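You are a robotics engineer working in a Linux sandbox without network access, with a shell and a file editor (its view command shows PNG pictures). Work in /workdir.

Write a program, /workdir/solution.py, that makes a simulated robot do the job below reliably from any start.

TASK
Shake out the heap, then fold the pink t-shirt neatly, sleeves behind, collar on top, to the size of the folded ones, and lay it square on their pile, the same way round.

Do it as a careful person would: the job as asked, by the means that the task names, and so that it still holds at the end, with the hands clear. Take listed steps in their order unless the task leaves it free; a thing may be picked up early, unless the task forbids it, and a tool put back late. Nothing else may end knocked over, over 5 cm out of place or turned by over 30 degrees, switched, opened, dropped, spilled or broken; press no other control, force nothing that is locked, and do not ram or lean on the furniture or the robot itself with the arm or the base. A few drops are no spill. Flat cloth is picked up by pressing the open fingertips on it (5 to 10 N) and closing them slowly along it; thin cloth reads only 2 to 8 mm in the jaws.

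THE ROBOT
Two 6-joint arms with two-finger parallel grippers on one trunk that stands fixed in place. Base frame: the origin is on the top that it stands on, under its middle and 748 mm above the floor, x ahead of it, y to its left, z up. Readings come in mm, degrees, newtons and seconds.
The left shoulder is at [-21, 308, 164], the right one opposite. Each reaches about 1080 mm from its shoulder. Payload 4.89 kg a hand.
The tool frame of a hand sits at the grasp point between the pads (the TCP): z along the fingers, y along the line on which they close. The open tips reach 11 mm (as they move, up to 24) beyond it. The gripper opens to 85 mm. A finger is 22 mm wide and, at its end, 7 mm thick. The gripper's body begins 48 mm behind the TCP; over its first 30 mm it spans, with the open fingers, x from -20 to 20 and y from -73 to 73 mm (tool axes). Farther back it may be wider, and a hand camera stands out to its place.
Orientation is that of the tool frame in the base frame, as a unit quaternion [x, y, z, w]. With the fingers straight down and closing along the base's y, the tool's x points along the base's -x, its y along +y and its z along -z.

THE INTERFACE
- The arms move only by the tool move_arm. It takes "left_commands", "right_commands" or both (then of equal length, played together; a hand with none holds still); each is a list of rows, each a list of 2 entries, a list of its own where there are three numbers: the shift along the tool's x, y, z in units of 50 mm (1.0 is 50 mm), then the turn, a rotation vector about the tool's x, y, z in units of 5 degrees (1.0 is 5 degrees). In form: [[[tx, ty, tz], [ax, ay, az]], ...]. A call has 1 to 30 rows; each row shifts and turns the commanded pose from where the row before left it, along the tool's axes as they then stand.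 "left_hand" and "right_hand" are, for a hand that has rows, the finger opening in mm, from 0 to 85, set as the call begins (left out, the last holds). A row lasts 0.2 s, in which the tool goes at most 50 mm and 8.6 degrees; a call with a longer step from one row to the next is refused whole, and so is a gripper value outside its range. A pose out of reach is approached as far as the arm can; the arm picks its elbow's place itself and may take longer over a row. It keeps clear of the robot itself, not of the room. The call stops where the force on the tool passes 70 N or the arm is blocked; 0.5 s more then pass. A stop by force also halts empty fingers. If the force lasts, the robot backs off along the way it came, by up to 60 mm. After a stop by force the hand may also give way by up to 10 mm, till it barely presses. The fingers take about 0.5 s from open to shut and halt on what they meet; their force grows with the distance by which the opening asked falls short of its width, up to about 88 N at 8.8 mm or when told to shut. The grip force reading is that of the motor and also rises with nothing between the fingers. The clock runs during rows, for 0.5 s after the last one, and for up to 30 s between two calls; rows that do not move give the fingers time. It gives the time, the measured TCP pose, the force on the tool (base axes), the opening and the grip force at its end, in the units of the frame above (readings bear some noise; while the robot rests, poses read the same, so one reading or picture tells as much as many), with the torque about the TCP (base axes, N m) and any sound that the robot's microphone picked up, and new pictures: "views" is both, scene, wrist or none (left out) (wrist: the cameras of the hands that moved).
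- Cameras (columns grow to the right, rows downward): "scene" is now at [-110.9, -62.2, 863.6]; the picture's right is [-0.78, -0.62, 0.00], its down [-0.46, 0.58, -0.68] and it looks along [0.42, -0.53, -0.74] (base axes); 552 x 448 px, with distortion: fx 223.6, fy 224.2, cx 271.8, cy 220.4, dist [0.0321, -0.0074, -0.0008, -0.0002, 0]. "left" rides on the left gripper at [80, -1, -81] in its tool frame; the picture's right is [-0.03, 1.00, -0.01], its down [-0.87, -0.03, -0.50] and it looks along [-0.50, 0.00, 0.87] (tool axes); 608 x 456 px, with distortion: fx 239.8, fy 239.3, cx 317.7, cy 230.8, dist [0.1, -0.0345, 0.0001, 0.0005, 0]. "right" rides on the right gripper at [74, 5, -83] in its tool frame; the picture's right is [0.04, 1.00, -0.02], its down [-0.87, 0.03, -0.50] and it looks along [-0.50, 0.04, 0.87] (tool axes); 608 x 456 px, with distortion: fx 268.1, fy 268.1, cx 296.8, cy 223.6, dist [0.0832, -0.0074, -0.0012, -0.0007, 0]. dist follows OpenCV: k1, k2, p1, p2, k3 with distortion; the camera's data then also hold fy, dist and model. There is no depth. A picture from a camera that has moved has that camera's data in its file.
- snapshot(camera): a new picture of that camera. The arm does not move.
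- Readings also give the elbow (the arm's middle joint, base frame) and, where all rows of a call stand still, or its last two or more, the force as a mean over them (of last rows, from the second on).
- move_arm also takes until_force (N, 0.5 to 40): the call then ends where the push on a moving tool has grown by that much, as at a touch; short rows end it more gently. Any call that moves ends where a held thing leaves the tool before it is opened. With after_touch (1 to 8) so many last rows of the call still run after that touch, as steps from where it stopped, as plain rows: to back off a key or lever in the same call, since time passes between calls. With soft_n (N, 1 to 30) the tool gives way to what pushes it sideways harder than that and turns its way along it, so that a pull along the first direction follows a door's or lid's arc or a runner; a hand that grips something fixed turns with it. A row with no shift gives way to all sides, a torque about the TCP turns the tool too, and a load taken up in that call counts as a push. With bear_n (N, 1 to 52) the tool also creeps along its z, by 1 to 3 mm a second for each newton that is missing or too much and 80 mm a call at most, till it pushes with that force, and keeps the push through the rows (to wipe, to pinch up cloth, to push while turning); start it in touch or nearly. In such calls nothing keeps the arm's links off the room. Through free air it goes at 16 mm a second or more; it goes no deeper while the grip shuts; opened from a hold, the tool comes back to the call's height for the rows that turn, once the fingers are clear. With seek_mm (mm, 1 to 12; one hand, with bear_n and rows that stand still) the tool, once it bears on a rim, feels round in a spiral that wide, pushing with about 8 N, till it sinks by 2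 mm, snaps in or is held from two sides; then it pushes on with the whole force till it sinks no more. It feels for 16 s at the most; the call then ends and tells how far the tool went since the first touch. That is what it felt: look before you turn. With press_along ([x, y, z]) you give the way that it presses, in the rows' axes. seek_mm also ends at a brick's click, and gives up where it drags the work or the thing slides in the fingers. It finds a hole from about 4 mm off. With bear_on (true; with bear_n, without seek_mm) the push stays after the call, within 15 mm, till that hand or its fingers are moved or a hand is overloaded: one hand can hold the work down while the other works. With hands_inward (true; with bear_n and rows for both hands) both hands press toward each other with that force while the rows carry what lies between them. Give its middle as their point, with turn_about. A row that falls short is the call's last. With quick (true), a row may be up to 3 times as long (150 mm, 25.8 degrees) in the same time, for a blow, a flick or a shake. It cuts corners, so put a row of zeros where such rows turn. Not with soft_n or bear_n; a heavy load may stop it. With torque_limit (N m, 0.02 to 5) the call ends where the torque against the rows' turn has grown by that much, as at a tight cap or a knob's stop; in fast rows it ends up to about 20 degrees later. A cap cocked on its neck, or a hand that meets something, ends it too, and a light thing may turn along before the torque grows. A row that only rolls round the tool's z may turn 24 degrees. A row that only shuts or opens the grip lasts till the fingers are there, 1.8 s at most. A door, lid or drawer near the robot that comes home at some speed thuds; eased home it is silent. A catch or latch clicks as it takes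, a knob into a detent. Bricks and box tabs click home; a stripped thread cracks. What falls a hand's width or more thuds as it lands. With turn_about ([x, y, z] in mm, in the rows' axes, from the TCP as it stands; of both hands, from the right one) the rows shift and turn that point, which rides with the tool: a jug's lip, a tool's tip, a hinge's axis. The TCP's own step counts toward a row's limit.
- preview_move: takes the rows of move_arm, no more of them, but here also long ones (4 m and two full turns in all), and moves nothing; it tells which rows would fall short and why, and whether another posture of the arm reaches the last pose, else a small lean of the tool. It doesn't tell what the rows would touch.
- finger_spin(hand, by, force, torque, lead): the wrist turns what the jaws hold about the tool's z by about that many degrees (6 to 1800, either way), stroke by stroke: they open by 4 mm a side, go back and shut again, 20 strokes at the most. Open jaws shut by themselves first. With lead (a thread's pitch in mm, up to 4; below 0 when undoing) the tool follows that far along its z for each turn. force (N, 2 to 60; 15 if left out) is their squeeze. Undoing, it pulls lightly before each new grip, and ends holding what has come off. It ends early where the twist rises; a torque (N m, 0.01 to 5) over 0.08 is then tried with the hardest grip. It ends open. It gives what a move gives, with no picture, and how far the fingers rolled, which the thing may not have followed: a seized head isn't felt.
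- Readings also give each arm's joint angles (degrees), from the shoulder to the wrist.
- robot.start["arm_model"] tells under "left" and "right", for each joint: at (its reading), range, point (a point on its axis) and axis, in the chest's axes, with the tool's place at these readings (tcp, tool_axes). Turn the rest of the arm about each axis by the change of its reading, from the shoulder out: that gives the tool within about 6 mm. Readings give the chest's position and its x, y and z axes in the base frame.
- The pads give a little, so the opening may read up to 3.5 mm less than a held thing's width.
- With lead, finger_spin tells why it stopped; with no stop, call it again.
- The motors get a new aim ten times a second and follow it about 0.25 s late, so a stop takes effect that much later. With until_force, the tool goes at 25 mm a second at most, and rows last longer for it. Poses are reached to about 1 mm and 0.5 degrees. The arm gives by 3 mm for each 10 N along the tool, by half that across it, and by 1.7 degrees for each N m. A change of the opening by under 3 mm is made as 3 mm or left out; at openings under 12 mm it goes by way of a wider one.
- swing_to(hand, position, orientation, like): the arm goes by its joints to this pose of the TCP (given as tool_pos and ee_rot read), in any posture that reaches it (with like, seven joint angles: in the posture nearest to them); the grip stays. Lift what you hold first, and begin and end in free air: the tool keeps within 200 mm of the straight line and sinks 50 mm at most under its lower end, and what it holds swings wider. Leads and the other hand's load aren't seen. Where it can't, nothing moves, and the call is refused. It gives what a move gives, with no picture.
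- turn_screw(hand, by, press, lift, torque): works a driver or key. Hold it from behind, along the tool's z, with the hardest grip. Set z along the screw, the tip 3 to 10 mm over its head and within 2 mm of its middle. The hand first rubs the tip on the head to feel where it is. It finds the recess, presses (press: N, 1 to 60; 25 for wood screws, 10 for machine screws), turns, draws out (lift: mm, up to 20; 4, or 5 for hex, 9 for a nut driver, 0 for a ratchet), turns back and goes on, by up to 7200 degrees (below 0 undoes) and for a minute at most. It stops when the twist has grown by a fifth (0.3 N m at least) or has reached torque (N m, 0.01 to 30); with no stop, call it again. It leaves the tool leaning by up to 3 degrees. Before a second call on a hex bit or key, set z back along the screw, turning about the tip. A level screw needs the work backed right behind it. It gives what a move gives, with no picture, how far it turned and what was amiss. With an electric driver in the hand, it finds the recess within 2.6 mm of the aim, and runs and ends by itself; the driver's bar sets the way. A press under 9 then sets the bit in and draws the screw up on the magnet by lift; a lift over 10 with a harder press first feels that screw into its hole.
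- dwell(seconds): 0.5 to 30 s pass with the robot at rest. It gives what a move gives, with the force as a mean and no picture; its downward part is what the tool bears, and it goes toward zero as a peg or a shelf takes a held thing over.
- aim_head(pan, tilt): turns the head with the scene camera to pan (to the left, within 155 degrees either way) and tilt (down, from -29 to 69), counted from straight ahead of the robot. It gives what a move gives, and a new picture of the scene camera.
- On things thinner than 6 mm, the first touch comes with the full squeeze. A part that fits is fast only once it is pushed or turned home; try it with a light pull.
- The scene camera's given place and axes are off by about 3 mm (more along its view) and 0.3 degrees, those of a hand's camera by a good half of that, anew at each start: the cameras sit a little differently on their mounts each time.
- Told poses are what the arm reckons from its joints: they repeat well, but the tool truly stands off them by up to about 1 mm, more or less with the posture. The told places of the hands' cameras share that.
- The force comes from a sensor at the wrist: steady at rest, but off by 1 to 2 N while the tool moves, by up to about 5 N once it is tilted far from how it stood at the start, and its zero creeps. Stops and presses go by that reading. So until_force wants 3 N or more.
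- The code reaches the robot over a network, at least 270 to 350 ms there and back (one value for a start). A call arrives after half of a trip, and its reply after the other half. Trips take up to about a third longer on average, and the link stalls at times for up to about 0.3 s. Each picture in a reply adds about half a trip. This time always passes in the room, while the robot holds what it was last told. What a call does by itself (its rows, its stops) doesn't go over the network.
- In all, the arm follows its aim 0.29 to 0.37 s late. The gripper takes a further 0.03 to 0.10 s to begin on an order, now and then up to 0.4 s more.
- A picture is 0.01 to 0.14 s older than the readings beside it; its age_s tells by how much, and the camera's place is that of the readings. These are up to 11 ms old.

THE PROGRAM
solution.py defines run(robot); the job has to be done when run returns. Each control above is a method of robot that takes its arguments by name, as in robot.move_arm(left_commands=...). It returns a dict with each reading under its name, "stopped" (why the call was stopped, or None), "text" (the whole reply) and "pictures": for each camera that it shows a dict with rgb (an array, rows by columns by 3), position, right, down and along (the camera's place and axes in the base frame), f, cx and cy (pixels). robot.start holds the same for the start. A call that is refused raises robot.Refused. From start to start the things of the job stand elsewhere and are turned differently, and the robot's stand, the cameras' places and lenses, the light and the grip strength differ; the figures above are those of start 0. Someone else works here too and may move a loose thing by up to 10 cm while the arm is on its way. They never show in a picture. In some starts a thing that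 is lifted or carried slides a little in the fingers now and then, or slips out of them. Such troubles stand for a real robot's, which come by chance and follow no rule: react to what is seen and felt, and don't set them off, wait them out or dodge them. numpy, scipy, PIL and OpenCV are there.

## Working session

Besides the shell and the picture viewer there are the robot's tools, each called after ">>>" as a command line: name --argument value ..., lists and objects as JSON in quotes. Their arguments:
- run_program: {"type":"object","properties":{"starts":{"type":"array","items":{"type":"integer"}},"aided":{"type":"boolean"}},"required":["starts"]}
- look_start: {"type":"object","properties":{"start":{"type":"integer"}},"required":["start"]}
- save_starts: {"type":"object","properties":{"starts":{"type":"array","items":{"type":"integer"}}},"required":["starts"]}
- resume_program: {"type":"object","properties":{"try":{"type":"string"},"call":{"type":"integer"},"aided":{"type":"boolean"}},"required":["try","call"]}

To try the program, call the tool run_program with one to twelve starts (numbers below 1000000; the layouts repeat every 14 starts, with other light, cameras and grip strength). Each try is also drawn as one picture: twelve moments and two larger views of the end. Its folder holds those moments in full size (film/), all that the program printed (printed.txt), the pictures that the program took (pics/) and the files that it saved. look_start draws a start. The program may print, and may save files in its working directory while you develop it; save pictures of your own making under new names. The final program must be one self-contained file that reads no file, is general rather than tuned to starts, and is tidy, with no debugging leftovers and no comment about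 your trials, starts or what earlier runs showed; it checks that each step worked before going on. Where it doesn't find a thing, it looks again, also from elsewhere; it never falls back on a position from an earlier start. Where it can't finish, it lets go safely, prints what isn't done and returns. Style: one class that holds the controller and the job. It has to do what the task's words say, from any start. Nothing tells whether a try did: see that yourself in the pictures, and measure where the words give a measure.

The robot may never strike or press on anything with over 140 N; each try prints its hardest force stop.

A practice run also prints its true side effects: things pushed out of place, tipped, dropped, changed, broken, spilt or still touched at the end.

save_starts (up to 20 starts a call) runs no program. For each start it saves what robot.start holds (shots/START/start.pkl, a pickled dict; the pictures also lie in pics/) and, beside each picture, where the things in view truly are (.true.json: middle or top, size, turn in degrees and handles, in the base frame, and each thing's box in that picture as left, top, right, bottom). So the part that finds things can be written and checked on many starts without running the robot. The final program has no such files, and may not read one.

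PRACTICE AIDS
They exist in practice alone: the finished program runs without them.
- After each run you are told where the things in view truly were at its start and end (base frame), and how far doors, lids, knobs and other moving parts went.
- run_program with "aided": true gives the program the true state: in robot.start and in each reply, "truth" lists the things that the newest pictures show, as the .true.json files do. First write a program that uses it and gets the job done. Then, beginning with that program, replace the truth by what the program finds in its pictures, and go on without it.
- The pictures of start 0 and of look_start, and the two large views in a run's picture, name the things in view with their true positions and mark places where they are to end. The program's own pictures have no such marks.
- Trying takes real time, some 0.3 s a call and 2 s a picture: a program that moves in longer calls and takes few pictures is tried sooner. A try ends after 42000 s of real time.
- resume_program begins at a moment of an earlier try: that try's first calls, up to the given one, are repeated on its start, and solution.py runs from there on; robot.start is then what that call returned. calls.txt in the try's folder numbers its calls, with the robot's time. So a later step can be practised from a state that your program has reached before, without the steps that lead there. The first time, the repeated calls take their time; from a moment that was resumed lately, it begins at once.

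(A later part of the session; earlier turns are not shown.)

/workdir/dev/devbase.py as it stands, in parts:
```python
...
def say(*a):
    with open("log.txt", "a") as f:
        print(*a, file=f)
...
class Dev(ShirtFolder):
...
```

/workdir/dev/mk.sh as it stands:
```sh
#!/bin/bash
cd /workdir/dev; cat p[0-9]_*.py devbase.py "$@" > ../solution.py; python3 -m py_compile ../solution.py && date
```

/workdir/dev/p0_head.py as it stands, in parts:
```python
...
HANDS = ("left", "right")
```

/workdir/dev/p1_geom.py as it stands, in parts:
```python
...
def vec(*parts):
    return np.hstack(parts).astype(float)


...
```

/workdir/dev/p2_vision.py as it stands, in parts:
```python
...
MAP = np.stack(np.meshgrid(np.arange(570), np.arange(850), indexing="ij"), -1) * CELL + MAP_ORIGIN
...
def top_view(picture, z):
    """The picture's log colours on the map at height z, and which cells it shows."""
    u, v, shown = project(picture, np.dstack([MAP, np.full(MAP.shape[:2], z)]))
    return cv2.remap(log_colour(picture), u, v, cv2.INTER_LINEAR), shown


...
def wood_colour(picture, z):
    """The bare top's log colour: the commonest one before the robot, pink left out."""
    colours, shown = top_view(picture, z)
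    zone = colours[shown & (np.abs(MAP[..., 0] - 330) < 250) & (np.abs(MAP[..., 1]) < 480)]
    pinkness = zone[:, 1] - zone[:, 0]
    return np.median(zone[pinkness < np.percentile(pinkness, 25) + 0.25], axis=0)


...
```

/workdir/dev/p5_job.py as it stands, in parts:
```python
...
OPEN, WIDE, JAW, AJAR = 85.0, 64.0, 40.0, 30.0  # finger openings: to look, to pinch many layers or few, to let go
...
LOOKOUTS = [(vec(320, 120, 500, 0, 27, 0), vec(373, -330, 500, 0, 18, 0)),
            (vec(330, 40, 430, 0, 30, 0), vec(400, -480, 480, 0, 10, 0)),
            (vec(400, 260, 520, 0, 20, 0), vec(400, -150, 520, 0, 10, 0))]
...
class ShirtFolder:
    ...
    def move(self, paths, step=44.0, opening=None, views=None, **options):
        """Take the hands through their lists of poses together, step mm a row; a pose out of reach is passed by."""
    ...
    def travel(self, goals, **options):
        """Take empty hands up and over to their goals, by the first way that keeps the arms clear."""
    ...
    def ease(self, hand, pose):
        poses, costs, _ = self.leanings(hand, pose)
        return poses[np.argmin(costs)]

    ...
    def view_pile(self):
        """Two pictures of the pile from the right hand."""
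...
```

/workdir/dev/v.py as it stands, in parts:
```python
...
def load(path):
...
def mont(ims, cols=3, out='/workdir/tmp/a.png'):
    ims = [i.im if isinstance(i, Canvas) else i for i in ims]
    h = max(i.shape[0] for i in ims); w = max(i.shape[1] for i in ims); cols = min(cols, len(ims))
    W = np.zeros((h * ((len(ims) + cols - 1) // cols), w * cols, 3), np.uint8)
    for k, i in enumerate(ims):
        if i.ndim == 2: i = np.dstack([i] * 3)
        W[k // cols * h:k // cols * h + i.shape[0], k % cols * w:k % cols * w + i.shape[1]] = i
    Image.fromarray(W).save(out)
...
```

View /workdir/tmp/a.png

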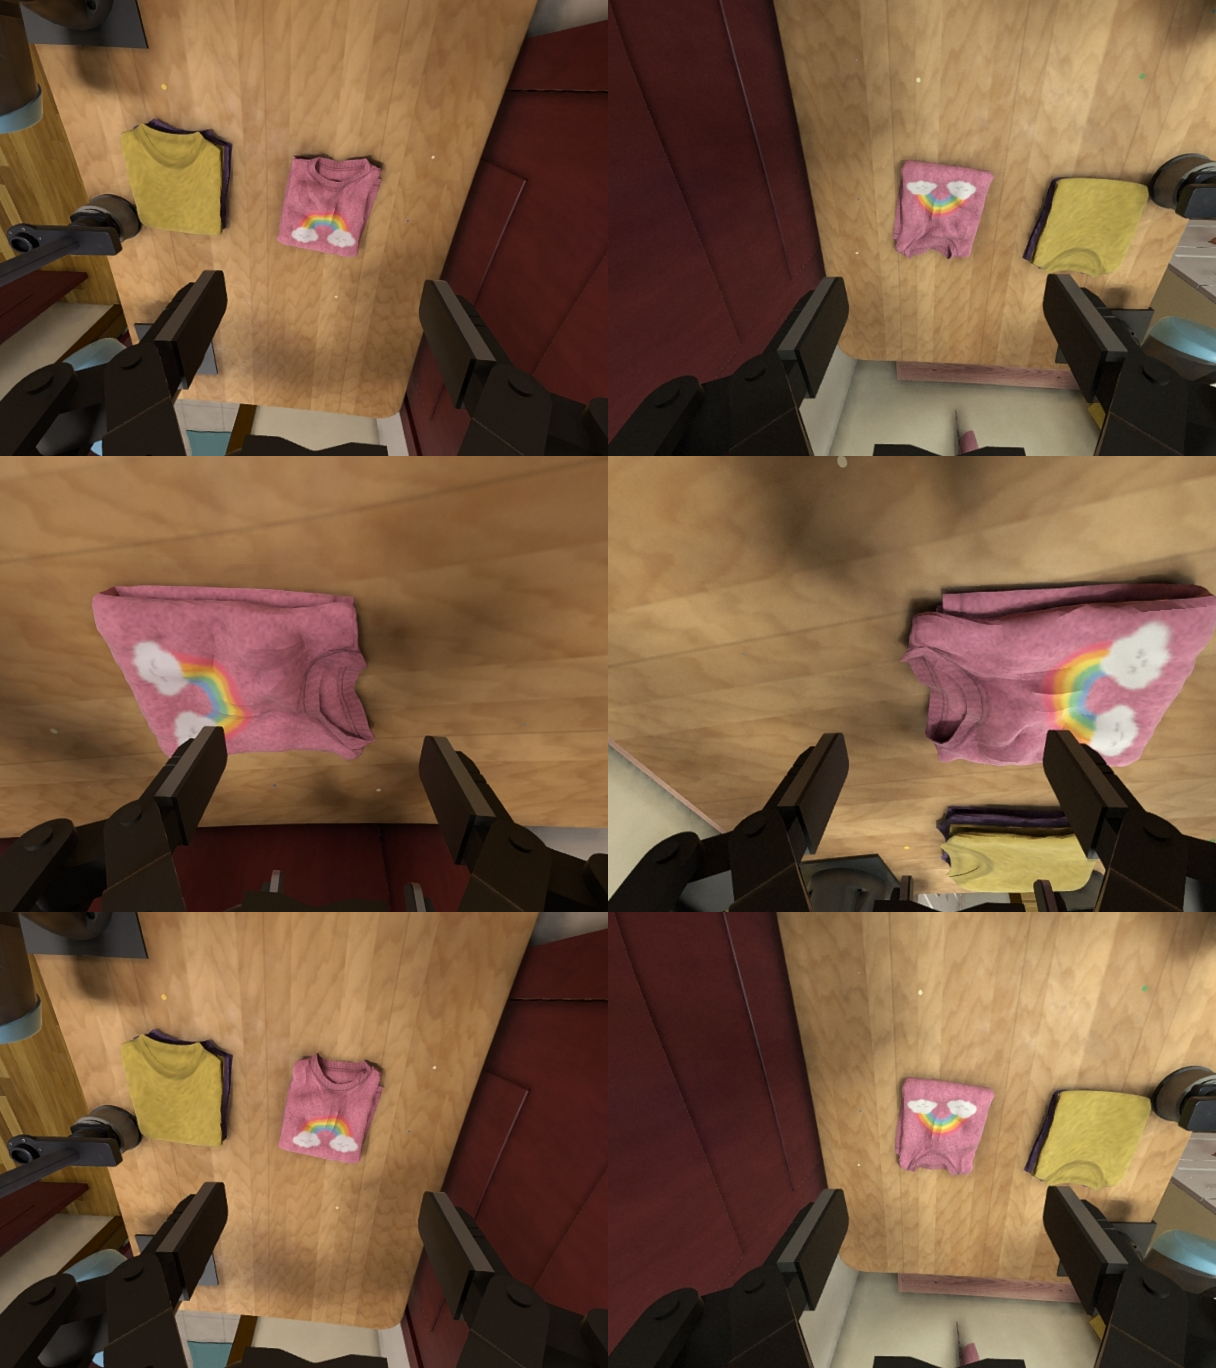

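>>> save_starts --starts '[200,201,202,203,204,205,206,207,208,209,210,211,212,213,214,215,216,217,218,219]'

```text
shots/200: start.pkl, pics/000_scene.true.json, pics/000_right.true.json, pics/000_left.true.json
shots/201: start.pkl, pics/000_scene.true.json, pics/000_right.true.json, pics/000_left.true.json
shots/202: start.pkl, pics/000_scene.true.json, pics/000_right.true.json, pics/000_left.true.json
shots/203: start.pkl, pics/000_scene.true.json, pics/000_right.true.json, pics/000_left.true.json
shots/204: start.pkl, pics/000_scene.true.json, pics/000_right.true.json, pics/000_left.true.json
shots/205: start.pkl, pics/000_scene.true.json, pics/000_right.true.json, pics/000_left.true.json
shots/206: start.pkl, pics/000_scene.true.json, pics/000_right.true.json, pics/000_left.true.json
shots/207: start.pkl, pics/000_scene.true.json, pics/000_right.true.json, pics/000_left.true.json
shots/208: start.pkl, pics/000_scene.true.json, pics/000_right.true.json, pics/000_left.true.json
shots/209: start.pkl, pics/000_scene.true.json, pics/000_right.true.json, pics/000_left.true.json
shots/210: start.pkl, pics/000_scene.true.json, pics/000_right.true.json, pics/000_left.true.json
shots/211: start.pkl, pics/000_scene.true.json, pics/000_right.true.json, pics/000_left.true.json
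shots/212: start.pkl, pics/000_scene.true.json, pics/000_right.true.json, pics/000_left.true.json
shots/213: start.pkl, pics/000_scene.true.json, pics/000_right.true.json, pics/000_left.true.json
shots/214: start.pkl, pics/000_scene.true.json, pics/000_right.true.json, pics/000_left.true.json
shots/215: start.pkl, pics/000_scene.true.json, pics/000_right.true.json, pics/000_left.true.json
shots/216: start.pkl, pics/000_scene.true.json, pics/000_right.true.json, pics/000_left.true.json
shots/217: start.pkl, pics/000_scene.true.json, pics/000_right.true.json, pics/000_left.true.json
shots/218: start.pkl, pics/000_scene.true.json, pics/000_right.true.json, pics/000_left.true.json
shots/219: start.pkl, pics/000_scene.true.json, pics/000_right.true.json, pics/000_left.true.json
```

>>> save_starts --starts '[220,221,222,223,224,225,226,227,228,229,230,231,232,233,234,235,236,237,238,239]'

```text
shots/220: start.pkl, pics/000_scene.true.json, pics/000_right.true.json, pics/000_left.true.json
shots/221: start.pkl, pics/000_scene.true.json, pics/000_right.true.json, pics/000_left.true.json
shots/222: start.pkl, pics/000_scene.true.json, pics/000_right.true.json, pics/000_left.true.json
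shots/223: start.pkl, pics/000_scene.true.json, pics/000_right.true.json, pics/000_left.true.json
shots/224: start.pkl, pics/000_scene.true.json, pics/000_right.true.json, pics/000_left.true.json
shots/225: start.pkl, pics/000_scene.true.json, pics/000_right.true.json, pics/000_left.true.json
shots/226: start.pkl, pics/000_scene.true.json, pics/000_right.true.json, pics/000_left.true.json
shots/227: start.pkl, pics/000_scene.true.json, pics/000_right.true.json, pics/000_left.true.json
shots/228: start.pkl, pics/000_scene.true.json, pics/000_right.true.json, pics/000_left.true.json
shots/229: start.pkl, pics/000_scene.true.json, pics/000_right.true.json, pics/000_left.true.json
shots/230: start.pkl, pics/000_scene.true.json, pics/000_right.true.json, pics/000_left.true.json
shots/231: start.pkl, pics/000_scene.true.json, pics/000_right.true.json, pics/000_left.true.json
shots/232: start.pkl, pics/000_scene.true.json, pics/000_right.true.json, pics/000_left.true.json
shots/233: start.pkl, pics/000_scene.true.json, pics/000_right.true.json, pics/000_left.true.json
shots/234: start.pkl, pics/000_scene.true.json, pics/000_right.true.json, pics/000_left.true.json
shots/235: start.pkl, pics/000_scene.true.json, pics/000_right.true.json, pics/000_left.true.json
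shots/236: start.pkl, pics/000_scene.true.json, pics/000_right.true.json, pics/000_left.true.json
shots/237: start.pkl, pics/000_scene.true.json, pics/000_right.true.json, pics/000_left.true.json
shots/238: start.pkl, pics/000_scene.true.json, pics/000_right.true.json, pics/000_left.true.json
shots/239: start.pkl, pics/000_scene.true.json, pics/000_right.true.json, pics/000_left.true.json
```

```bash
cd /workdir; cp solution.py dev/final_026.py; ls shots/200 shots/200/pics; grep -h -A3 "'left_hand': 0, 'right_hand': 0" runs/02[15]_*/log.txt | head -5; cd dev; python3 - <<'EOF'
import glob,re
for f in sorted(glob.glob('/workdir/runs/0[12]*/log.txt')):
    L=open(f).read().split('\n'); out=[]
    for i,l in enumerate(L):
        if "'left_hand': 44" in l:
            j=next((k for k in range(i+1,len(L)) if L[k].startswith('[')),None)
            if j: out.append([re.search(r'gap (\S+)',x).group(1) for x in L[j+1:j+3] if 'gap' in x])
    if out: print(f[14:-8],out,end='; ')
EOF
```

```text
shots/200:
pics
start.pkl

shots/200/pics:
000_left.json
000_left.png
000_left.true.json
000_right.json
000_right.png
000_right.true.json
000_scene.json
000_scene.png
000_scene.true.json
[23 t=78.4 real=561] rows=1 {'left_hand': 0, 'right_hand': 0, 'bear_n': 7.0} 
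     left [401, 88, -6, 58, -2, 1] F [0.7, -0.2, 8.9] gap 2.4 53.6 j [28, 16, 0, 129, 147, 90, 86]
     right [302, -130, -5, 54, -2, 1] F [-0.3, -0.6, 2.0] gap 1.9 53.7 j [31, 5, 0, 142, 148, 92, -24]
[24 t=83.2 real=690] rows=18 {'views': 'wrist'} 
--
012_start12 [['44.9', '44.9']]; 018_start48 [['4.9', '6.8']]; 018_start49 [['5.2', '5.9']]; 018_start50 [['9.1', '7.7']]; 018_start51 [['8.4', '6.4']]; 018_start52 [['4.9', '6.6']]; 018_start53 [['8.8', '7.2']]; 018_start54 [['6.8', '7.2'], ['7.5', '6.8']]; 018_start55 [['6.8', '6.5'], ['8.1', '5.7']]; 018_start56 [['9.7', '7.9']]; 018_start57 [['7.2', '7.6']]; 018_start58 [['7.6', '7.6']]; 018_start59 [['7.9', '6.1']]; 019_start60 [['7.8', '6.7']]; 019_start62 [['4.5', '7.2']]; 019_start63 [['6.8', '5.2']]; 019_start64 [['7.9', '7.2']]; 019_start66 [['8.0', '6.9']]; 019_start67 [['9.1', '8.7']]; 019_start68 [['7.7', '7.7']]; 019_start69 [['5.9', '5.5']]; 019_start70 [['8.8', '7.7']]; 019_start71 [['7.1', '6.8']]; 019_start72 [['6.1', '8.0']]; 019_start73 [['7.6', '7.2']]; 021_start112 [['7.9', '4.8'], ['6.0', '6.0']]; 021_start113 [['4.8', '6.4']]; 021_start114 [['6.8', '6.8']]; 021_start115 [['7.7', '4.5']]; 021_start116 [['6.8', '6.8']]; 021_start117 [['8.4', '5.6']]; 021_start118 [['7.5', '6.0']]; 021_start119 [['8.4', '7.6']]; 021_start120 [['6.8', '6.4']]; 021_start123 [['7.6', '7.6']]; 021_start124 [['8.5', '6.8']]; 021_start125 [['7.6', '6.7']]; 025_start121 [['10.3', '10.1']]; 025_start122 [['7.5', '6.9']]; 025_start126 [['8.0', '8.0']]; 025_start127 [['7.6', '6.9']]; 025_start128 [['8.3', '6.8']]; 025_start129 [['7.1', '8.1']]; 025_start130 [['9.3', '9.3']]; 025_start133 [['8.4', '8.8']]; 025_start134 [['7.8', '7.1']]; 025_start137 [['8.0', '8.8']]; 025_start138 [['7.6', '4.6']]; 
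```

>>> save_starts --starts '[240,241,242,243,244,245,246,247,248,249,250,251,252,253,254,255,256,257,258,259]'

```text
shots/240: start.pkl, pics/000_scene.true.json, pics/000_right.true.json, pics/000_left.true.json
shots/241: start.pkl, pics/000_scene.true.json, pics/000_right.true.json, pics/000_left.true.json
shots/242: start.pkl, pics/000_scene.true.json, pics/000_right.true.json, pics/000_left.true.json
shots/243: start.pkl, pics/000_scene.true.json, pics/000_right.true.json, pics/000_left.true.json
shots/244: start.pkl, pics/000_scene.true.json, pics/000_right.true.json, pics/000_left.true.json
shots/245: start.pkl, pics/000_scene.true.json, pics/000_right.true.json, pics/000_left.true.json
shots/246: start.pkl, pics/000_scene.true.json, pics/000_right.true.json, pics/000_left.true.json
shots/247: start.pkl, pics/000_scene.true.json, pics/000_right.true.json, pics/000_left.true.json
shots/248: start.pkl, pics/000_scene.true.json, pics/000_right.true.json, pics/000_left.true.json
shots/249: start.pkl, pics/000_scene.true.json, pics/000_right.true.json, pics/000_left.true.json
shots/250: start.pkl, pics/000_scene.true.json, pics/000_right.true.json, pics/000_left.true.json
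shots/251: start.pkl, pics/000_scene.true.json, pics/000_right.true.json, pics/000_left.true.json
shots/252: start.pkl, pics/000_scene.true.json, pics/000_right.true.json, pics/000_left.true.json
shots/253: start.pkl, pics/000_scene.true.json, pics/000_right.true.json, pics/000_left.true.json
shots/254: start.pkl, pics/000_scene.true.json, pics/000_right.true.json, pics/000_left.true.json
shots/255: start.pkl, pics/000_scene.true.json, pics/000_right.true.json, pics/000_left.true.json
shots/256: start.pkl, pics/000_scene.true.json, pics/000_right.true.json, pics/000_left.true.json
shots/257: start.pkl, pics/000_scene.true.json, pics/000_right.true.json, pics/000_left.true.json
shots/258: start.pkl, pics/000_scene.true.json, pics/000_right.true.json, pics/000_left.true.json
shots/259: start.pkl, pics/000_scene.true.json, pics/000_right.true.json, pics/000_left.true.json
```

>>> save_starts --starts '[260,261,262,263,264,265,266,267,268,269,270,271,272,273,274,275,276,277,278,279]'

```text
shots/260: start.pkl, pics/000_scene.true.json, pics/000_right.true.json, pics/000_left.true.json
shots/261: start.pkl, pics/000_scene.true.json, pics/000_right.true.json, pics/000_left.true.json
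shots/262: start.pkl, pics/000_scene.true.json, pics/000_right.true.json, pics/000_left.true.json
shots/263: start.pkl, pics/000_scene.true.json, pics/000_right.true.json, pics/000_left.true.json
shots/264: start.pkl, pics/000_scene.true.json, pics/000_right.true.json, pics/000_left.true.json
shots/265: start.pkl, pics/000_scene.true.json, pics/000_right.true.json, pics/000_left.true.json
shots/266: start.pkl, pics/000_scene.true.json, pics/000_right.true.json, pics/000_left.true.json
shots/267: start.pkl, pics/000_scene.true.json, pics/000_right.true.json, pics/000_left.true.json
shots/268: start.pkl, pics/000_scene.true.json, pics/000_right.true.json, pics/000_left.true.json
shots/269: start.pkl, pics/000_scene.true.json, pics/000_right.true.json, pics/000_left.true.json
shots/270: start.pkl, pics/000_scene.true.json, pics/000_right.true.json, pics/000_left.true.json
shots/271: start.pkl, pics/000_scene.true.json, pics/000_right.true.json, pics/000_left.true.json
shots/272: start.pkl, pics/000_scene.true.json, pics/000_right.true.json, pics/000_left.true.json
shots/273: start.pkl, pics/000_scene.true.json, pics/000_right.true.json, pics/000_left.true.json
shots/274: start.pkl, pics/000_scene.true.json, pics/000_right.true.json, pics/000_left.true.json
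shots/275: start.pkl, pics/000_scene.true.json, pics/000_right.true.json, pics/000_left.true.json
shots/276: start.pkl, pics/000_scene.true.json, pics/000_right.true.json, pics/000_left.true.json
shots/277: start.pkl, pics/000_scene.true.json, pics/000_right.true.json, pics/000_left.true.json
shots/278: start.pkl, pics/000_scene.true.json, pics/000_right.true.json, pics/000_left.true.json
shots/279: start.pkl, pics/000_scene.true.json, pics/000_right.true.json, pics/000_left.true.json
```

>>> save_starts --starts '[280,281,282,283,284,285,286,287,288,289,290,291,292,293,294,295,296,297,298,299]'

```text
shots/280: start.pkl, pics/000_scene.true.json, pics/000_right.true.json, pics/000_left.true.json
shots/281: start.pkl, pics/000_scene.true.json, pics/000_right.true.json, pics/000_left.true.json
shots/282: start.pkl, pics/000_scene.true.json, pics/000_right.true.json, pics/000_left.true.json
shots/283: start.pkl, pics/000_scene.true.json, pics/000_right.true.json, pics/000_left.true.json
shots/284: start.pkl, pics/000_scene.true.json, pics/000_right.true.json, pics/000_left.true.json
shots/285: start.pkl, pics/000_scene.true.json, pics/000_right.true.json, pics/000_left.true.json
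shots/286: start.pkl, pics/000_scene.true.json, pics/000_right.true.json, pics/000_left.true.json
shots/287: start.pkl, pics/000_scene.true.json, pics/000_right.true.json, pics/000_left.true.json
shots/288: start.pkl, pics/000_scene.true.json, pics/000_right.true.json, pics/000_left.true.json
shots/289: start.pkl, pics/000_scene.true.json, pics/000_right.true.json, pics/000_left.true.json
shots/290: start.pkl, pics/000_scene.true.json, pics/000_right.true.json, pics/000_left.true.json
shots/291: start.pkl, pics/000_scene.true.json, pics/000_right.true.json, pics/000_left.true.json
shots/292: start.pkl, pics/000_scene.true.json, pics/000_right.true.json, pics/000_left.true.json
shots/293: start.pkl, pics/000_scene.true.json, pics/000_right.true.json, pics/000_left.true.json
shots/294: start.pkl, pics/000_scene.true.json, pics/000_right.true.json, pics/000_left.true.json
shots/295: start.pkl, pics/000_scene.true.json, pics/000_right.true.json, pics/000_left.true.json
shots/296: start.pkl, pics/000_scene.true.json, pics/000_right.true.json, pics/000_left.true.json
shots/297: start.pkl, pics/000_scene.true.json, pics/000_right.true.json, pics/000_left.true.json
shots/298: start.pkl, pics/000_scene.true.json, pics/000_right.true.json, pics/000_left.true.json
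shots/299: start.pkl, pics/000_scene.true.json, pics/000_right.true.json, pics/000_left.true.json
```

>>> save_starts --starts '[300,301,302,303,304,305,306,307,308,309,310,311,312,313,314,315,316,317,318,319]'

```text
shots/300: start.pkl, pics/000_scene.true.json, pics/000_right.true.json, pics/000_left.true.json
shots/301: start.pkl, pics/000_scene.true.json, pics/000_right.true.json, pics/000_left.true.json
shots/302: start.pkl, pics/000_scene.true.json, pics/000_right.true.json, pics/000_left.true.json
shots/303: start.pkl, pics/000_scene.true.json, pics/000_right.true.json, pics/000_left.true.json
shots/304: start.pkl, pics/000_scene.true.json, pics/000_right.true.json, pics/000_left.true.json
shots/305: start.pkl, pics/000_scene.true.json, pics/000_right.true.json, pics/000_left.true.json
shots/306: start.pkl, pics/000_scene.true.json, pics/000_right.true.json, pics/000_left.true.json
shots/307: start.pkl, pics/000_scene.true.json, pics/000_right.true.json, pics/000_left.true.json
shots/308: start.pkl, pics/000_scene.true.json, pics/000_right.true.json, pics/000_left.true.json
shots/309: start.pkl, pics/000_scene.true.json, pics/000_right.true.json, pics/000_left.true.json
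shots/310: start.pkl, pics/000_scene.true.json, pics/000_right.true.json, pics/000_left.true.json
shots/311: start.pkl, pics/000_scene.true.json, pics/000_right.true.json, pics/000_left.true.json
shots/312: start.pkl, pics/000_scene.true.json, pics/000_right.true.json, pics/000_left.true.json
shots/313: start.pkl, pics/000_scene.true.json, pics/000_right.true.json, pics/000_left.true.json
shots/314: start.pkl, pics/000_scene.true.json, pics/000_right.true.json, pics/000_left.true.json
shots/315: start.pkl, pics/000_scene.true.json, pics/000_right.true.json, pics/000_left.true.json
shots/316: start.pkl, pics/000_scene.true.json, pics/000_right.true.json, pics/000_left.true.json
shots/317: start.pkl, pics/000_scene.true.json, pics/000_right.true.json, pics/000_left.true.json
shots/318: start.pkl, pics/000_scene.true.json, pics/000_right.true.json, pics/000_left.true.json
shots/319: start.pkl, pics/000_scene.true.json, pics/000_right.true.json, pics/000_left.true.json
```

>>> save_starts --starts '[320,321,322,323,324,325,326,327,328,329,330,331,332,333,334,335,336,337,338,339]'

```text
shots/320: start.pkl, pics/000_scene.true.json, pics/000_right.true.json, pics/000_left.true.json
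shots/321: start.pkl, pics/000_scene.true.json, pics/000_right.true.json, pics/000_left.true.json
shots/322: start.pkl, pics/000_scene.true.json, pics/000_right.true.json, pics/000_left.true.json
shots/323: start.pkl, pics/000_scene.true.json, pics/000_right.true.json, pics/000_left.true.json
shots/324: start.pkl, pics/000_scene.true.json, pics/000_right.true.json, pics/000_left.true.json
shots/325: start.pkl, pics/000_scene.true.json, pics/000_right.true.json, pics/000_left.true.json
shots/326: start.pkl, pics/000_scene.true.json, pics/000_right.true.json, pics/000_left.true.json
shots/327: start.pkl, pics/000_scene.true.json, pics/000_right.true.json, pics/000_left.true.json
shots/328: start.pkl, pics/000_scene.true.json, pics/000_right.true.json, pics/000_left.true.json
shots/329: start.pkl, pics/000_scene.true.json, pics/000_right.true.json, pics/000_left.true.json
shots/330: start.pkl, pics/000_scene.true.json, pics/000_right.true.json, pics/000_left.true.json
shots/331: start.pkl, pics/000_scene.true.json, pics/000_right.true.json, pics/000_left.true.json
shots/332: start.pkl, pics/000_scene.true.json, pics/000_right.true.json, pics/000_left.true.json
shots/333: start.pkl, pics/000_scene.true.json, pics/000_right.true.json, pics/000_left.true.json
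shots/334: start.pkl, pics/000_scene.true.json, pics/000_right.true.json, pics/000_left.true.json
shots/335: start.pkl, pics/000_scene.true.json, pics/000_right.true.json, pics/000_left.true.json
shots/336: start.pkl, pics/000_scene.true.json, pics/000_right.true.json, pics/000_left.true.json
shots/337: start.pkl, pics/000_scene.true.json, pics/000_right.true.json, pics/000_left.true.json
shots/338: start.pkl, pics/000_scene.true.json, pics/000_right.true.json, pics/000_left.true.json
shots/339: start.pkl, pics/000_scene.true.json, pics/000_right.true.json, pics/000_left.true.json
```

```bash
cd /workdir/dev; cat > lx.py <<'EOF'
"""lighting metrics of saved starts"""
from v import *
from multiprocessing import Pool
def one(d):
    n=int(d.split('/')[-1].split('start')[-1])
    t=json.load(open(f'/workdir/shots/{210+n%14}/pics/000_right.true.json'))
    t=t if isinstance(t,list) else t.get('things',t)
    c=[x for x in t if 'pink' in x['name']]
    if not c:
        t=json.load(open(f'/workdir/shots/{210+n%14}/pics/000_scene.true.json')); t=t if isinstance(t,list) else t.get('things',t)
        c=[x for x in t if 'pink' in x['name']]
    c=np.array(c[0]['centre'][:2]); out=[]
    for h in HANDS:
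        p=load(f'{d}/pics/000_{h}'); col,sh=top_view(p,20); w=wood_colour(p,-4)
        m=(np.linalg.norm(MAP-c,axis=-1)<50)&sh
        out.append(vec(w,np.median(col[m],axis=0) if m.sum()>50 else [np.nan]*3))
    return n,np.array(out)
ds=sorted(glob.glob('/workdir/shots/[23]??'))+sorted(glob.glob('/workdir/runs/02[1567]_*'))+sorted(glob.glob('/workdir/runs/01[89]_*'))
R=dict(Pool(4).map(one,ds)); pickle.dump(R,open('/workdir/tmp/lx.pkl','wb'))
N=np.array(list(R)); A=np.array(list(R.values()))
def top(name,v,k=7):
    o=np.argsort(np.nan_to_num(v,nan=1e9))[:k]; print(name,' '.join(f'{N[i]}:{v[i]:.2f}' for i in o))
for i,h in enumerate(HANDS):
    a=A[:,i]
    top(h+' bright',-a[:,2]); top(h+' dark',a[:,2]); top(h+' wood red',a[:,0]); top(h+' wood green',-a[:,0]); top(h+' wood blue',-a[:,1]); top(h+' wood yellow',a[:,1])
    top(h+' sep',a[:,4]-a[:,1]); top(h+' pale pink',a[:,4]-a[:,3]); top(h+' violet',-a[:,3]-a[:,4]); top(h+' dark pink',a[:,5]-a[:,2])
EOF
python3 lx.py
```

```text
left bright 333:-5.55 138:-5.43 115:-5.42 337:-5.41 130:-5.40 156:-5.40 329:-5.39
left dark 263:4.75 221:4.77 148:4.79 310:4.83 242:4.84 325:4.84 121:4.86
left wood red 69:-0.55 123:-0.51 167:-0.48 315:-0.47 312:-0.47 246:-0.46 301:-0.46
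left wood green 210:0.03 333:0.04 213:0.06 180:0.06 251:0.09 275:0.09 204:0.09
left wood blue 337:0.12 280:0.12 219:0.13 276:0.14 328:0.16 300:0.16 325:0.16
left wood yellow 333:-1.07 322:-0.99 259:-0.88 249:-0.87 290:-0.85 314:-0.83 330:-0.83
left sep 209:0.18 245:0.23 325:0.24 270:0.27 312:0.29 119:0.29 334:0.29
left pale pink 213:0.37 266:0.37 119:0.39 149:0.42 231:0.42 209:0.43 201:0.43
left violet 151:0.09 310:0.10 282:0.18 298:0.19 48:0.20 71:0.22 337:0.23
left dark pink 285:-1.57 239:-0.72 159:-0.71 253:-0.68 223:-0.65 55:-0.64 245:-0.62
right bright 155:-5.49 158:-5.47 115:-5.43 130:-5.39 73:-5.37 323:-5.35 116:-5.34
right dark 222:4.81 209:4.83 305:4.85 304:4.88 202:4.88 205:4.88 324:4.90
right wood red 315:-0.61 122:-0.51 119:-0.49 146:-0.49 248:-0.48 281:-0.48 277:-0.46
right wood green 208:0.08 158:0.10 115:0.10 283:0.10 258:0.11 117:0.11 330:0.11
right wood blue 280:0.05 324:0.08 202:0.08 327:0.08 207:0.09 271:0.12 295:0.14
right wood yellow 249:-1.00 290:-0.97 314:-0.94 259:-0.92 281:-0.91 305:-0.91 322:-0.89
right sep 280:0.24 245:0.25 312:0.27 325:0.28 324:0.29 270:0.32 276:0.33
right pale pink 155:0.35 329:0.40 220:0.41 332:0.41 266:0.41 120:0.43 149:0.43
right violet 202:0.04 117:0.14 207:0.14 279:0.16 303:0.16 151:0.17 282:0.17
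right dark pink 224:-0.73 140:-0.60 328:-0.56 115:-0.56 73:-0.56 126:-0.55 125:-0.53
```

```bash
cd /workdir/dev; cmp ../solution.py final_026.py && echo same; cat p[0-9]_*.py | grep -v 'self\.note(' | cmp - final_026.py && echo parts-same; ls ../runs | tail -2; python3 - <<'EOF'
from v import *
ims=[]
for n in (333,337,329,263,221,315,312,280,322,249,209,245,325,213,266,310,202,222,324,290,323,220,224,270):
    for h in HANDS:
        im=cv2.resize(np.array(Image.open(f'/workdir/shots/{n}/pics/000_{h}.png').convert('RGB')),(200,150),interpolation=cv2.INTER_AREA)
        cv2.putText(im,f'{n}{h[0]}',(70,145),0,.45,(255,255,255)); ims.append(im)
mont(ims,8)
EOF
```

```text
same
parts-same
027_start172
027_start180
```

View /workdir/tmp/a.png

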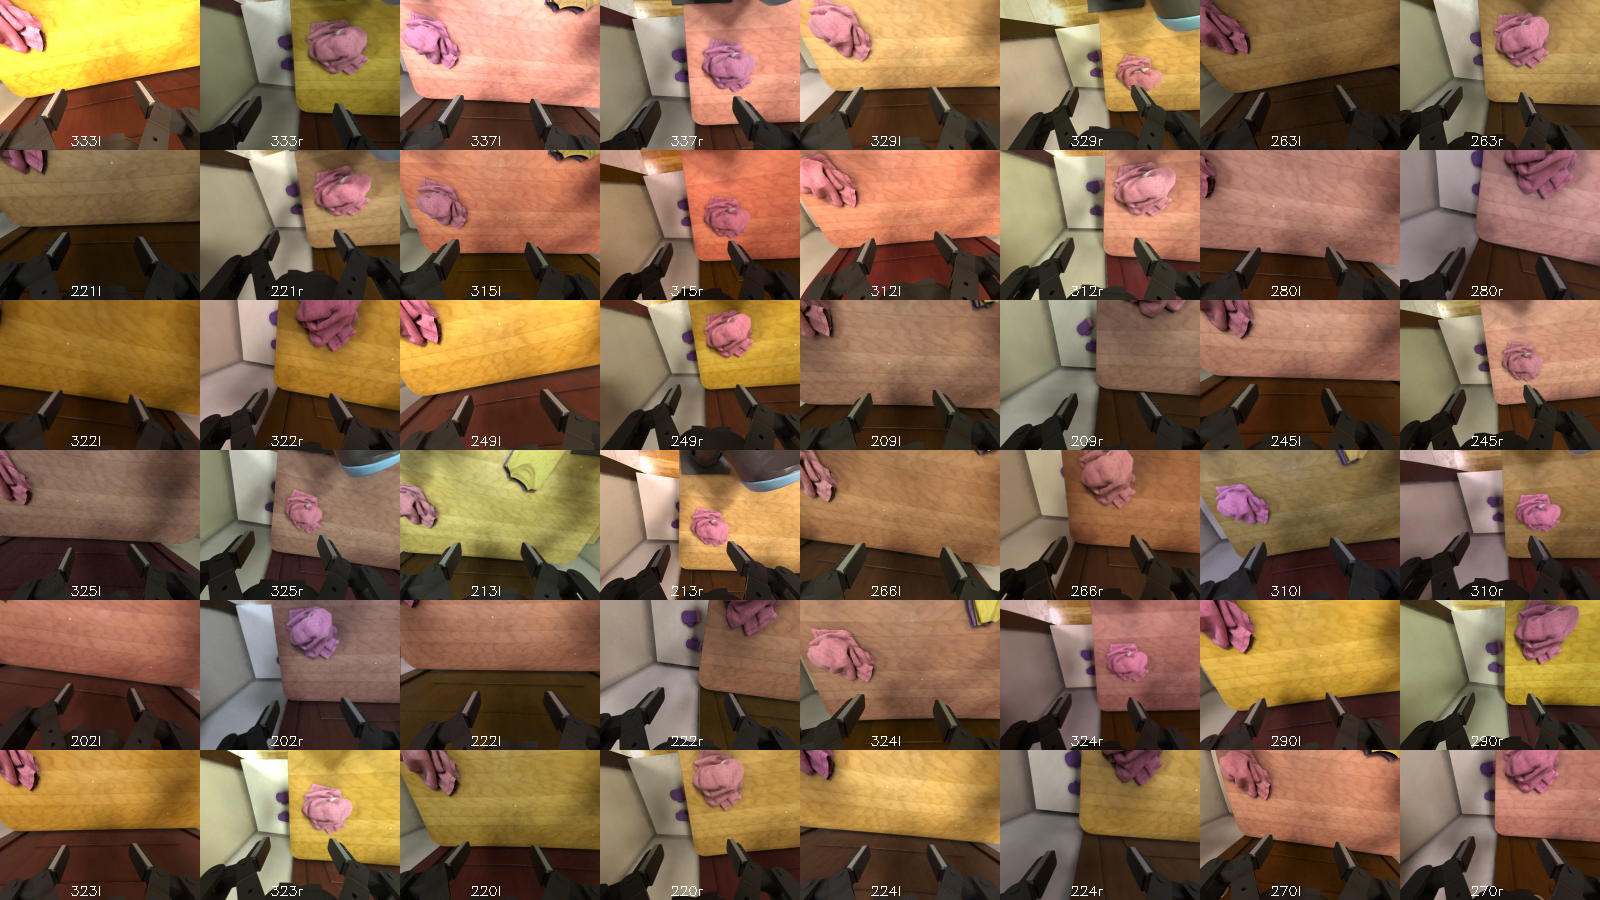

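```bash
cd /workdir/dev; cat > x16.py <<'EOF'
def run(robot):
    j = Dev(robot)
    try:
        middle = None
        for left, right in LOOKOUTS:
            j.travel({"left": left, "right": right}, opening=OPEN, views="wrist")
            pictures = j.pictures()
            for t in j.reading["truth"]:
                if "yellow t-shirt" in t["name"]: middle = np.array(t["centre"][:2])
                if "pink t-shirt" in t["name"]: j.shirt = np.array(t["centre"][:2])
        j.table = vec(640, -600, 0)
        j.pile = dict(frame=vec(middle + [110, 0], 0), size=vec(1, 1), z=24)
        j.move({"left": [vec(330, 250, 500, 0, 0, 0)], "right": [vec(420, 0, 230, 0, 0, 0)]})
        j.view_pile()
        x, y = np.clip(j.shirt, [350, -260], [420, 200])
        j.travel({"left": j.ease("left", vec(x, y + 150, 430, -90, 0, 0)), "right": j.ease("right", vec(x, y - 150, 430, 90, 0, 0))}, opening=OPEN, views="wrist")
    except Exception:
        say(traceback.format_exc())
EOF
./mk.sh x16.py
```

```text
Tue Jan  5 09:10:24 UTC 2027
```

>>> run_program --starts '[333,337,329,263,221,315,312,280,322,249,209,155]' --aided true

```text
start 333: the program ran to its end; ended at 8 s after 3 calls; force stops 0; side effects: none; picture: runs/035_start333/film.png
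truly, at the start (base frame, mm): pink t-shirt middle [305.0, -324.0, 28.0], its own corners (two of the hem, then the upper outer ends) [[330.0, -399.0, -2.0], [303.0, -331.0, -2.0], [387.0, -250.0, -2.0], [245.0, -397.0, -2.0]], the middle of its top edge [305.0, -237.0, 2.0], 21% lying open
truly, at the end (base frame, mm): pink t-shirt middle [305.0, -324.0, 28.0], its own corners (two of the hem, then the upper outer ends) [[330.0, -399.0, -2.0], [303.0, -331.0, -2.0], [387.0, -250.0, -2.0], [245.0, -397.0, -2.0]], the middle of its top edge [305.0, -237.0, 2.0], 21% lying open

start 337: the program ran to its end; ended at 9 s after 3 calls; force stops 0; side effects: none; picture: runs/035_start337/film.png
truly, at the start (base frame, mm): pink t-shirt middle [371.0, -324.0, 28.0], its own corners (two of the hem, then the upper outer ends) [[369.0, -403.0, -2.0], [366.0, -330.0, -2.0], [473.0, -282.0, -3.0], [289.0, -372.0, -3.0]], the middle of its top edge [400.0, -242.0, 1.0], 21% lying open
truly, at the end (base frame, mm): pink t-shirt middle [371.0, -324.0, 28.0], its own corners (two of the hem, then the upper outer ends) [[369.0, -403.0, -2.0], [366.0, -330.0, -2.0], [473.0, -282.0, -3.0], [289.0, -372.0, -3.0]], the middle of its top edge [400.0, -242.0, 1.0], 21% lying open

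start 329: the program ran to its end; ended at 10 s after 3 calls; force stops 0; side effects: none; picture: runs/035_start329/film.png
truly, at the start (base frame, mm): pink t-shirt middle [423.0, -299.0, 26.0], its own corners (two of the hem, then the upper outer ends) [[422.0, -379.0, -5.0], [419.0, -306.0, -5.0], [524.0, -256.0, -5.0], [343.0, -349.0, -5.0]], the middle of its top edge [450.0, -217.0, -1.0], 21% lying open
truly, at the end (base frame, mm): pink t-shirt middle [423.0, -299.0, 26.0], its own corners (two of the hem, then the upper outer ends) [[422.0, -379.0, -5.0], [419.0, -306.0, -5.0], [524.0, -256.0, -5.0], [343.0, -349.0, -5.0]], the middle of its top edge [450.0, -217.0, -1.0], 21% lying open

start 263: the program ran to its end; ended at 9 s after 3 calls; force stops 0; side effects: none; picture: runs/035_start263/film.png
truly, at the start (base frame, mm): pink t-shirt middle [305.0, -324.0, 28.0], its own corners (two of the hem, then the upper outer ends) [[330.0, -399.0, -2.0], [303.0, -331.0, -2.0], [387.0, -250.0, -2.0], [245.0, -397.0, -2.0]], the middle of its top edge [305.0, -237.0, 2.0], 21% lying open
truly, at the end (base frame, mm): pink t-shirt middle [305.0, -324.0, 28.0], its own corners (two of the hem, then the upper outer ends) [[330.0, -399.0, -2.0], [303.0, -331.0, -2.0], [387.0, -250.0, -2.0], [245.0, -397.0, -2.0]], the middle of its top edge [305.0, -237.0, 2.0], 21% lying open

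start 221: the program ran to its end; ended at 3 s after 1 calls; force stops 0; side effects: none; picture: runs/035_start221/film.png
truly, at the start (base frame, mm): pink t-shirt middle [305.0, -324.0, 28.0], its own corners (two of the hem, then the upper outer ends) [[330.0, -399.0, -2.0], [303.0, -331.0, -2.0], [387.0, -250.0, -2.0], [245.0, -397.0, -2.0]], the middle of its top edge [305.0, -237.0, 2.0], 21% lying open
truly, at the end (base frame, mm): pink t-shirt middle [305.0, -324.0, 28.0], its own corners (two of the hem, then the upper outer ends) [[330.0, -399.0, -2.0], [303.0, -331.0, -2.0], [387.0, -250.0, -2.0], [245.0, -397.0, -2.0]], the middle of its top edge [305.0, -237.0, 2.0], 21% lying open

start 315: the program ran to its end; ended at 9 s after 3 calls; force stops 0; side effects: none; picture: runs/035_start315/film.png
truly, at the start (base frame, mm): pink t-shirt middle [423.0, -299.0, 26.0], its own corners (two of the hem, then the upper outer ends) [[422.0, -379.0, -5.0], [419.0, -306.0, -5.0], [524.0, -256.0, -5.0], [343.0, -349.0, -5.0]], the middle of its top edge [450.0, -217.0, -1.0], 21% lying open
truly, at the end (base frame, mm): pink t-shirt middle [423.0, -299.0, 26.0], its own corners (two of the hem, then the upper outer ends) [[422.0, -379.0, -5.0], [419.0, -306.0, -5.0], [524.0, -256.0, -5.0], [343.0, -349.0, -5.0]], the middle of its top edge [450.0, -217.0, -1.0], 21% lying open

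start 312: the program ran to its end; ended at 8 s after 3 calls; force stops 0; side effects: none; picture: runs/035_start312/film.png
truly, at the start (base frame, mm): pink t-shirt middle [305.0, -340.0, 32.0], its own corners (two of the hem, then the upper outer ends) [[322.0, -417.0, 1.0], [302.0, -347.0, 1.0], [394.0, -274.0, 1.0], [238.0, -407.0, 1.0]], the middle of its top edge [313.0, -253.0, 5.0], 21% lying open
truly, at the end (base frame, mm): pink t-shirt middle [305.0, -340.0, 32.0], its own corners (two of the hem, then the upper outer ends) [[322.0, -417.0, 1.0], [302.0, -347.0, 1.0], [394.0, -274.0, 1.0], [238.0, -407.0, 1.0]], the middle of its top edge [313.0, -253.0, 5.0], 21% lying open

start 280: the program ran to its end; ended at 10 s after 3 calls; force stops 0; side effects: none; picture: runs/035_start280/film.png
truly, at the start (base frame, mm): pink t-shirt middle [313.0, -429.0, 23.0], its own corners (two of the hem, then the upper outer ends) [[319.0, -508.0, -7.0], [309.0, -435.0, -7.0], [410.0, -377.0, -7.0], [237.0, -485.0, -7.0]], the middle of its top edge [334.0, -344.0, -3.0], 20% lying open
truly, at the end (base frame, mm): pink t-shirt middle [313.0, -429.0, 23.0], its own corners (two of the hem, then the upper outer ends) [[319.0, -508.0, -7.0], [309.0, -435.0, -7.0], [410.0, -377.0, -7.0], [237.0, -485.0, -7.0]], the middle of its top edge [334.0, -344.0, -3.0], 20% lying open

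start 322: the program ran to its end; ended at 9 s after 3 calls; force stops 0; side effects: none; picture: runs/035_start322/film.png
truly, at the start (base frame, mm): pink t-shirt middle [313.0, -429.0, 23.0], its own corners (two of the hem, then the upper outer ends) [[319.0, -508.0, -7.0], [309.0, -435.0, -7.0], [410.0, -377.0, -7.0], [237.0, -485.0, -7.0]], the middle of its top edge [334.0, -344.0, -3.0], 20% lying open
truly, at the end (base frame, mm): pink t-shirt middle [313.0, -429.0, 23.0], its own corners (two of the hem, then the upper outer ends) [[319.0, -508.0, -7.0], [309.0, -435.0, -7.0], [410.0, -377.0, -7.0], [237.0, -485.0, -7.0]], the middle of its top edge [334.0, -344.0, -3.0], 20% lying open

start 249: the program ran to its end; ended at 9 s after 3 calls; force stops 0; side effects: none; picture: runs/035_start249/film.png
truly, at the start (base frame, mm): pink t-shirt middle [305.0, -324.0, 28.0], its own corners (two of the hem, then the upper outer ends) [[330.0, -399.0, -2.0], [303.0, -331.0, -2.0], [387.0, -250.0, -2.0], [245.0, -397.0, -2.0]], the middle of its top edge [305.0, -237.0, 2.0], 21% lying open
truly, at the end (base frame, mm): pink t-shirt middle [305.0, -324.0, 28.0], its own corners (two of the hem, then the upper outer ends) [[330.0, -399.0, -2.0], [303.0, -331.0, -2.0], [387.0, -250.0, -2.0], [245.0, -397.0, -2.0]], the middle of its top edge [305.0, -237.0, 2.0], 21% lying open

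start 209: the program ran to its end; ended at 9 s after 3 calls; force stops 0; side effects: none; picture: runs/035_start209/film.png
truly, at the start (base frame, mm): pink t-shirt middle [283.0, -414.0, 28.0], its own corners (two of the hem, then the upper outer ends) [[312.0, -488.0, -2.0], [282.0, -421.0, -2.0], [361.0, -336.0, -2.0], [227.0, -490.0, -2.0]], the middle of its top edge [278.0, -327.0, 2.0], 21% lying open
truly, at the end (base frame, mm): pink t-shirt middle [283.0, -414.0, 28.0], its own corners (two of the hem, then the upper outer ends) [[312.0, -488.0, -2.0], [282.0, -421.0, -2.0], [361.0, -336.0, -2.0], [227.0, -490.0, -2.0]], the middle of its top edge [278.0, -327.0, 2.0], 21% lying open

start 155: the program ran to its end; ended at 9 s after 3 calls; force stops 0; side effects: none; picture: runs/035_start155/film.png
truly, at the start (base frame, mm): pink t-shirt middle [371.0, -324.0, 28.0], its own corners (two of the hem, then the upper outer ends) [[369.0, -403.0, -2.0], [366.0, -330.0, -2.0], [473.0, -282.0, -3.0], [289.0, -372.0, -3.0]], the middle of its top edge [400.0, -242.0, 1.0], 21% lying open
truly, at the end (base frame, mm): pink t-shirt middle [371.0, -324.0, 28.0], its own corners (two of the hem, then the upper outer ends) [[369.0, -403.0, -2.0], [366.0, -330.0, -2.0], [473.0, -282.0, -3.0], [289.0, -372.0, -3.0]], the middle of its top edge [400.0, -242.0, 1.0], 21% lying open
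```

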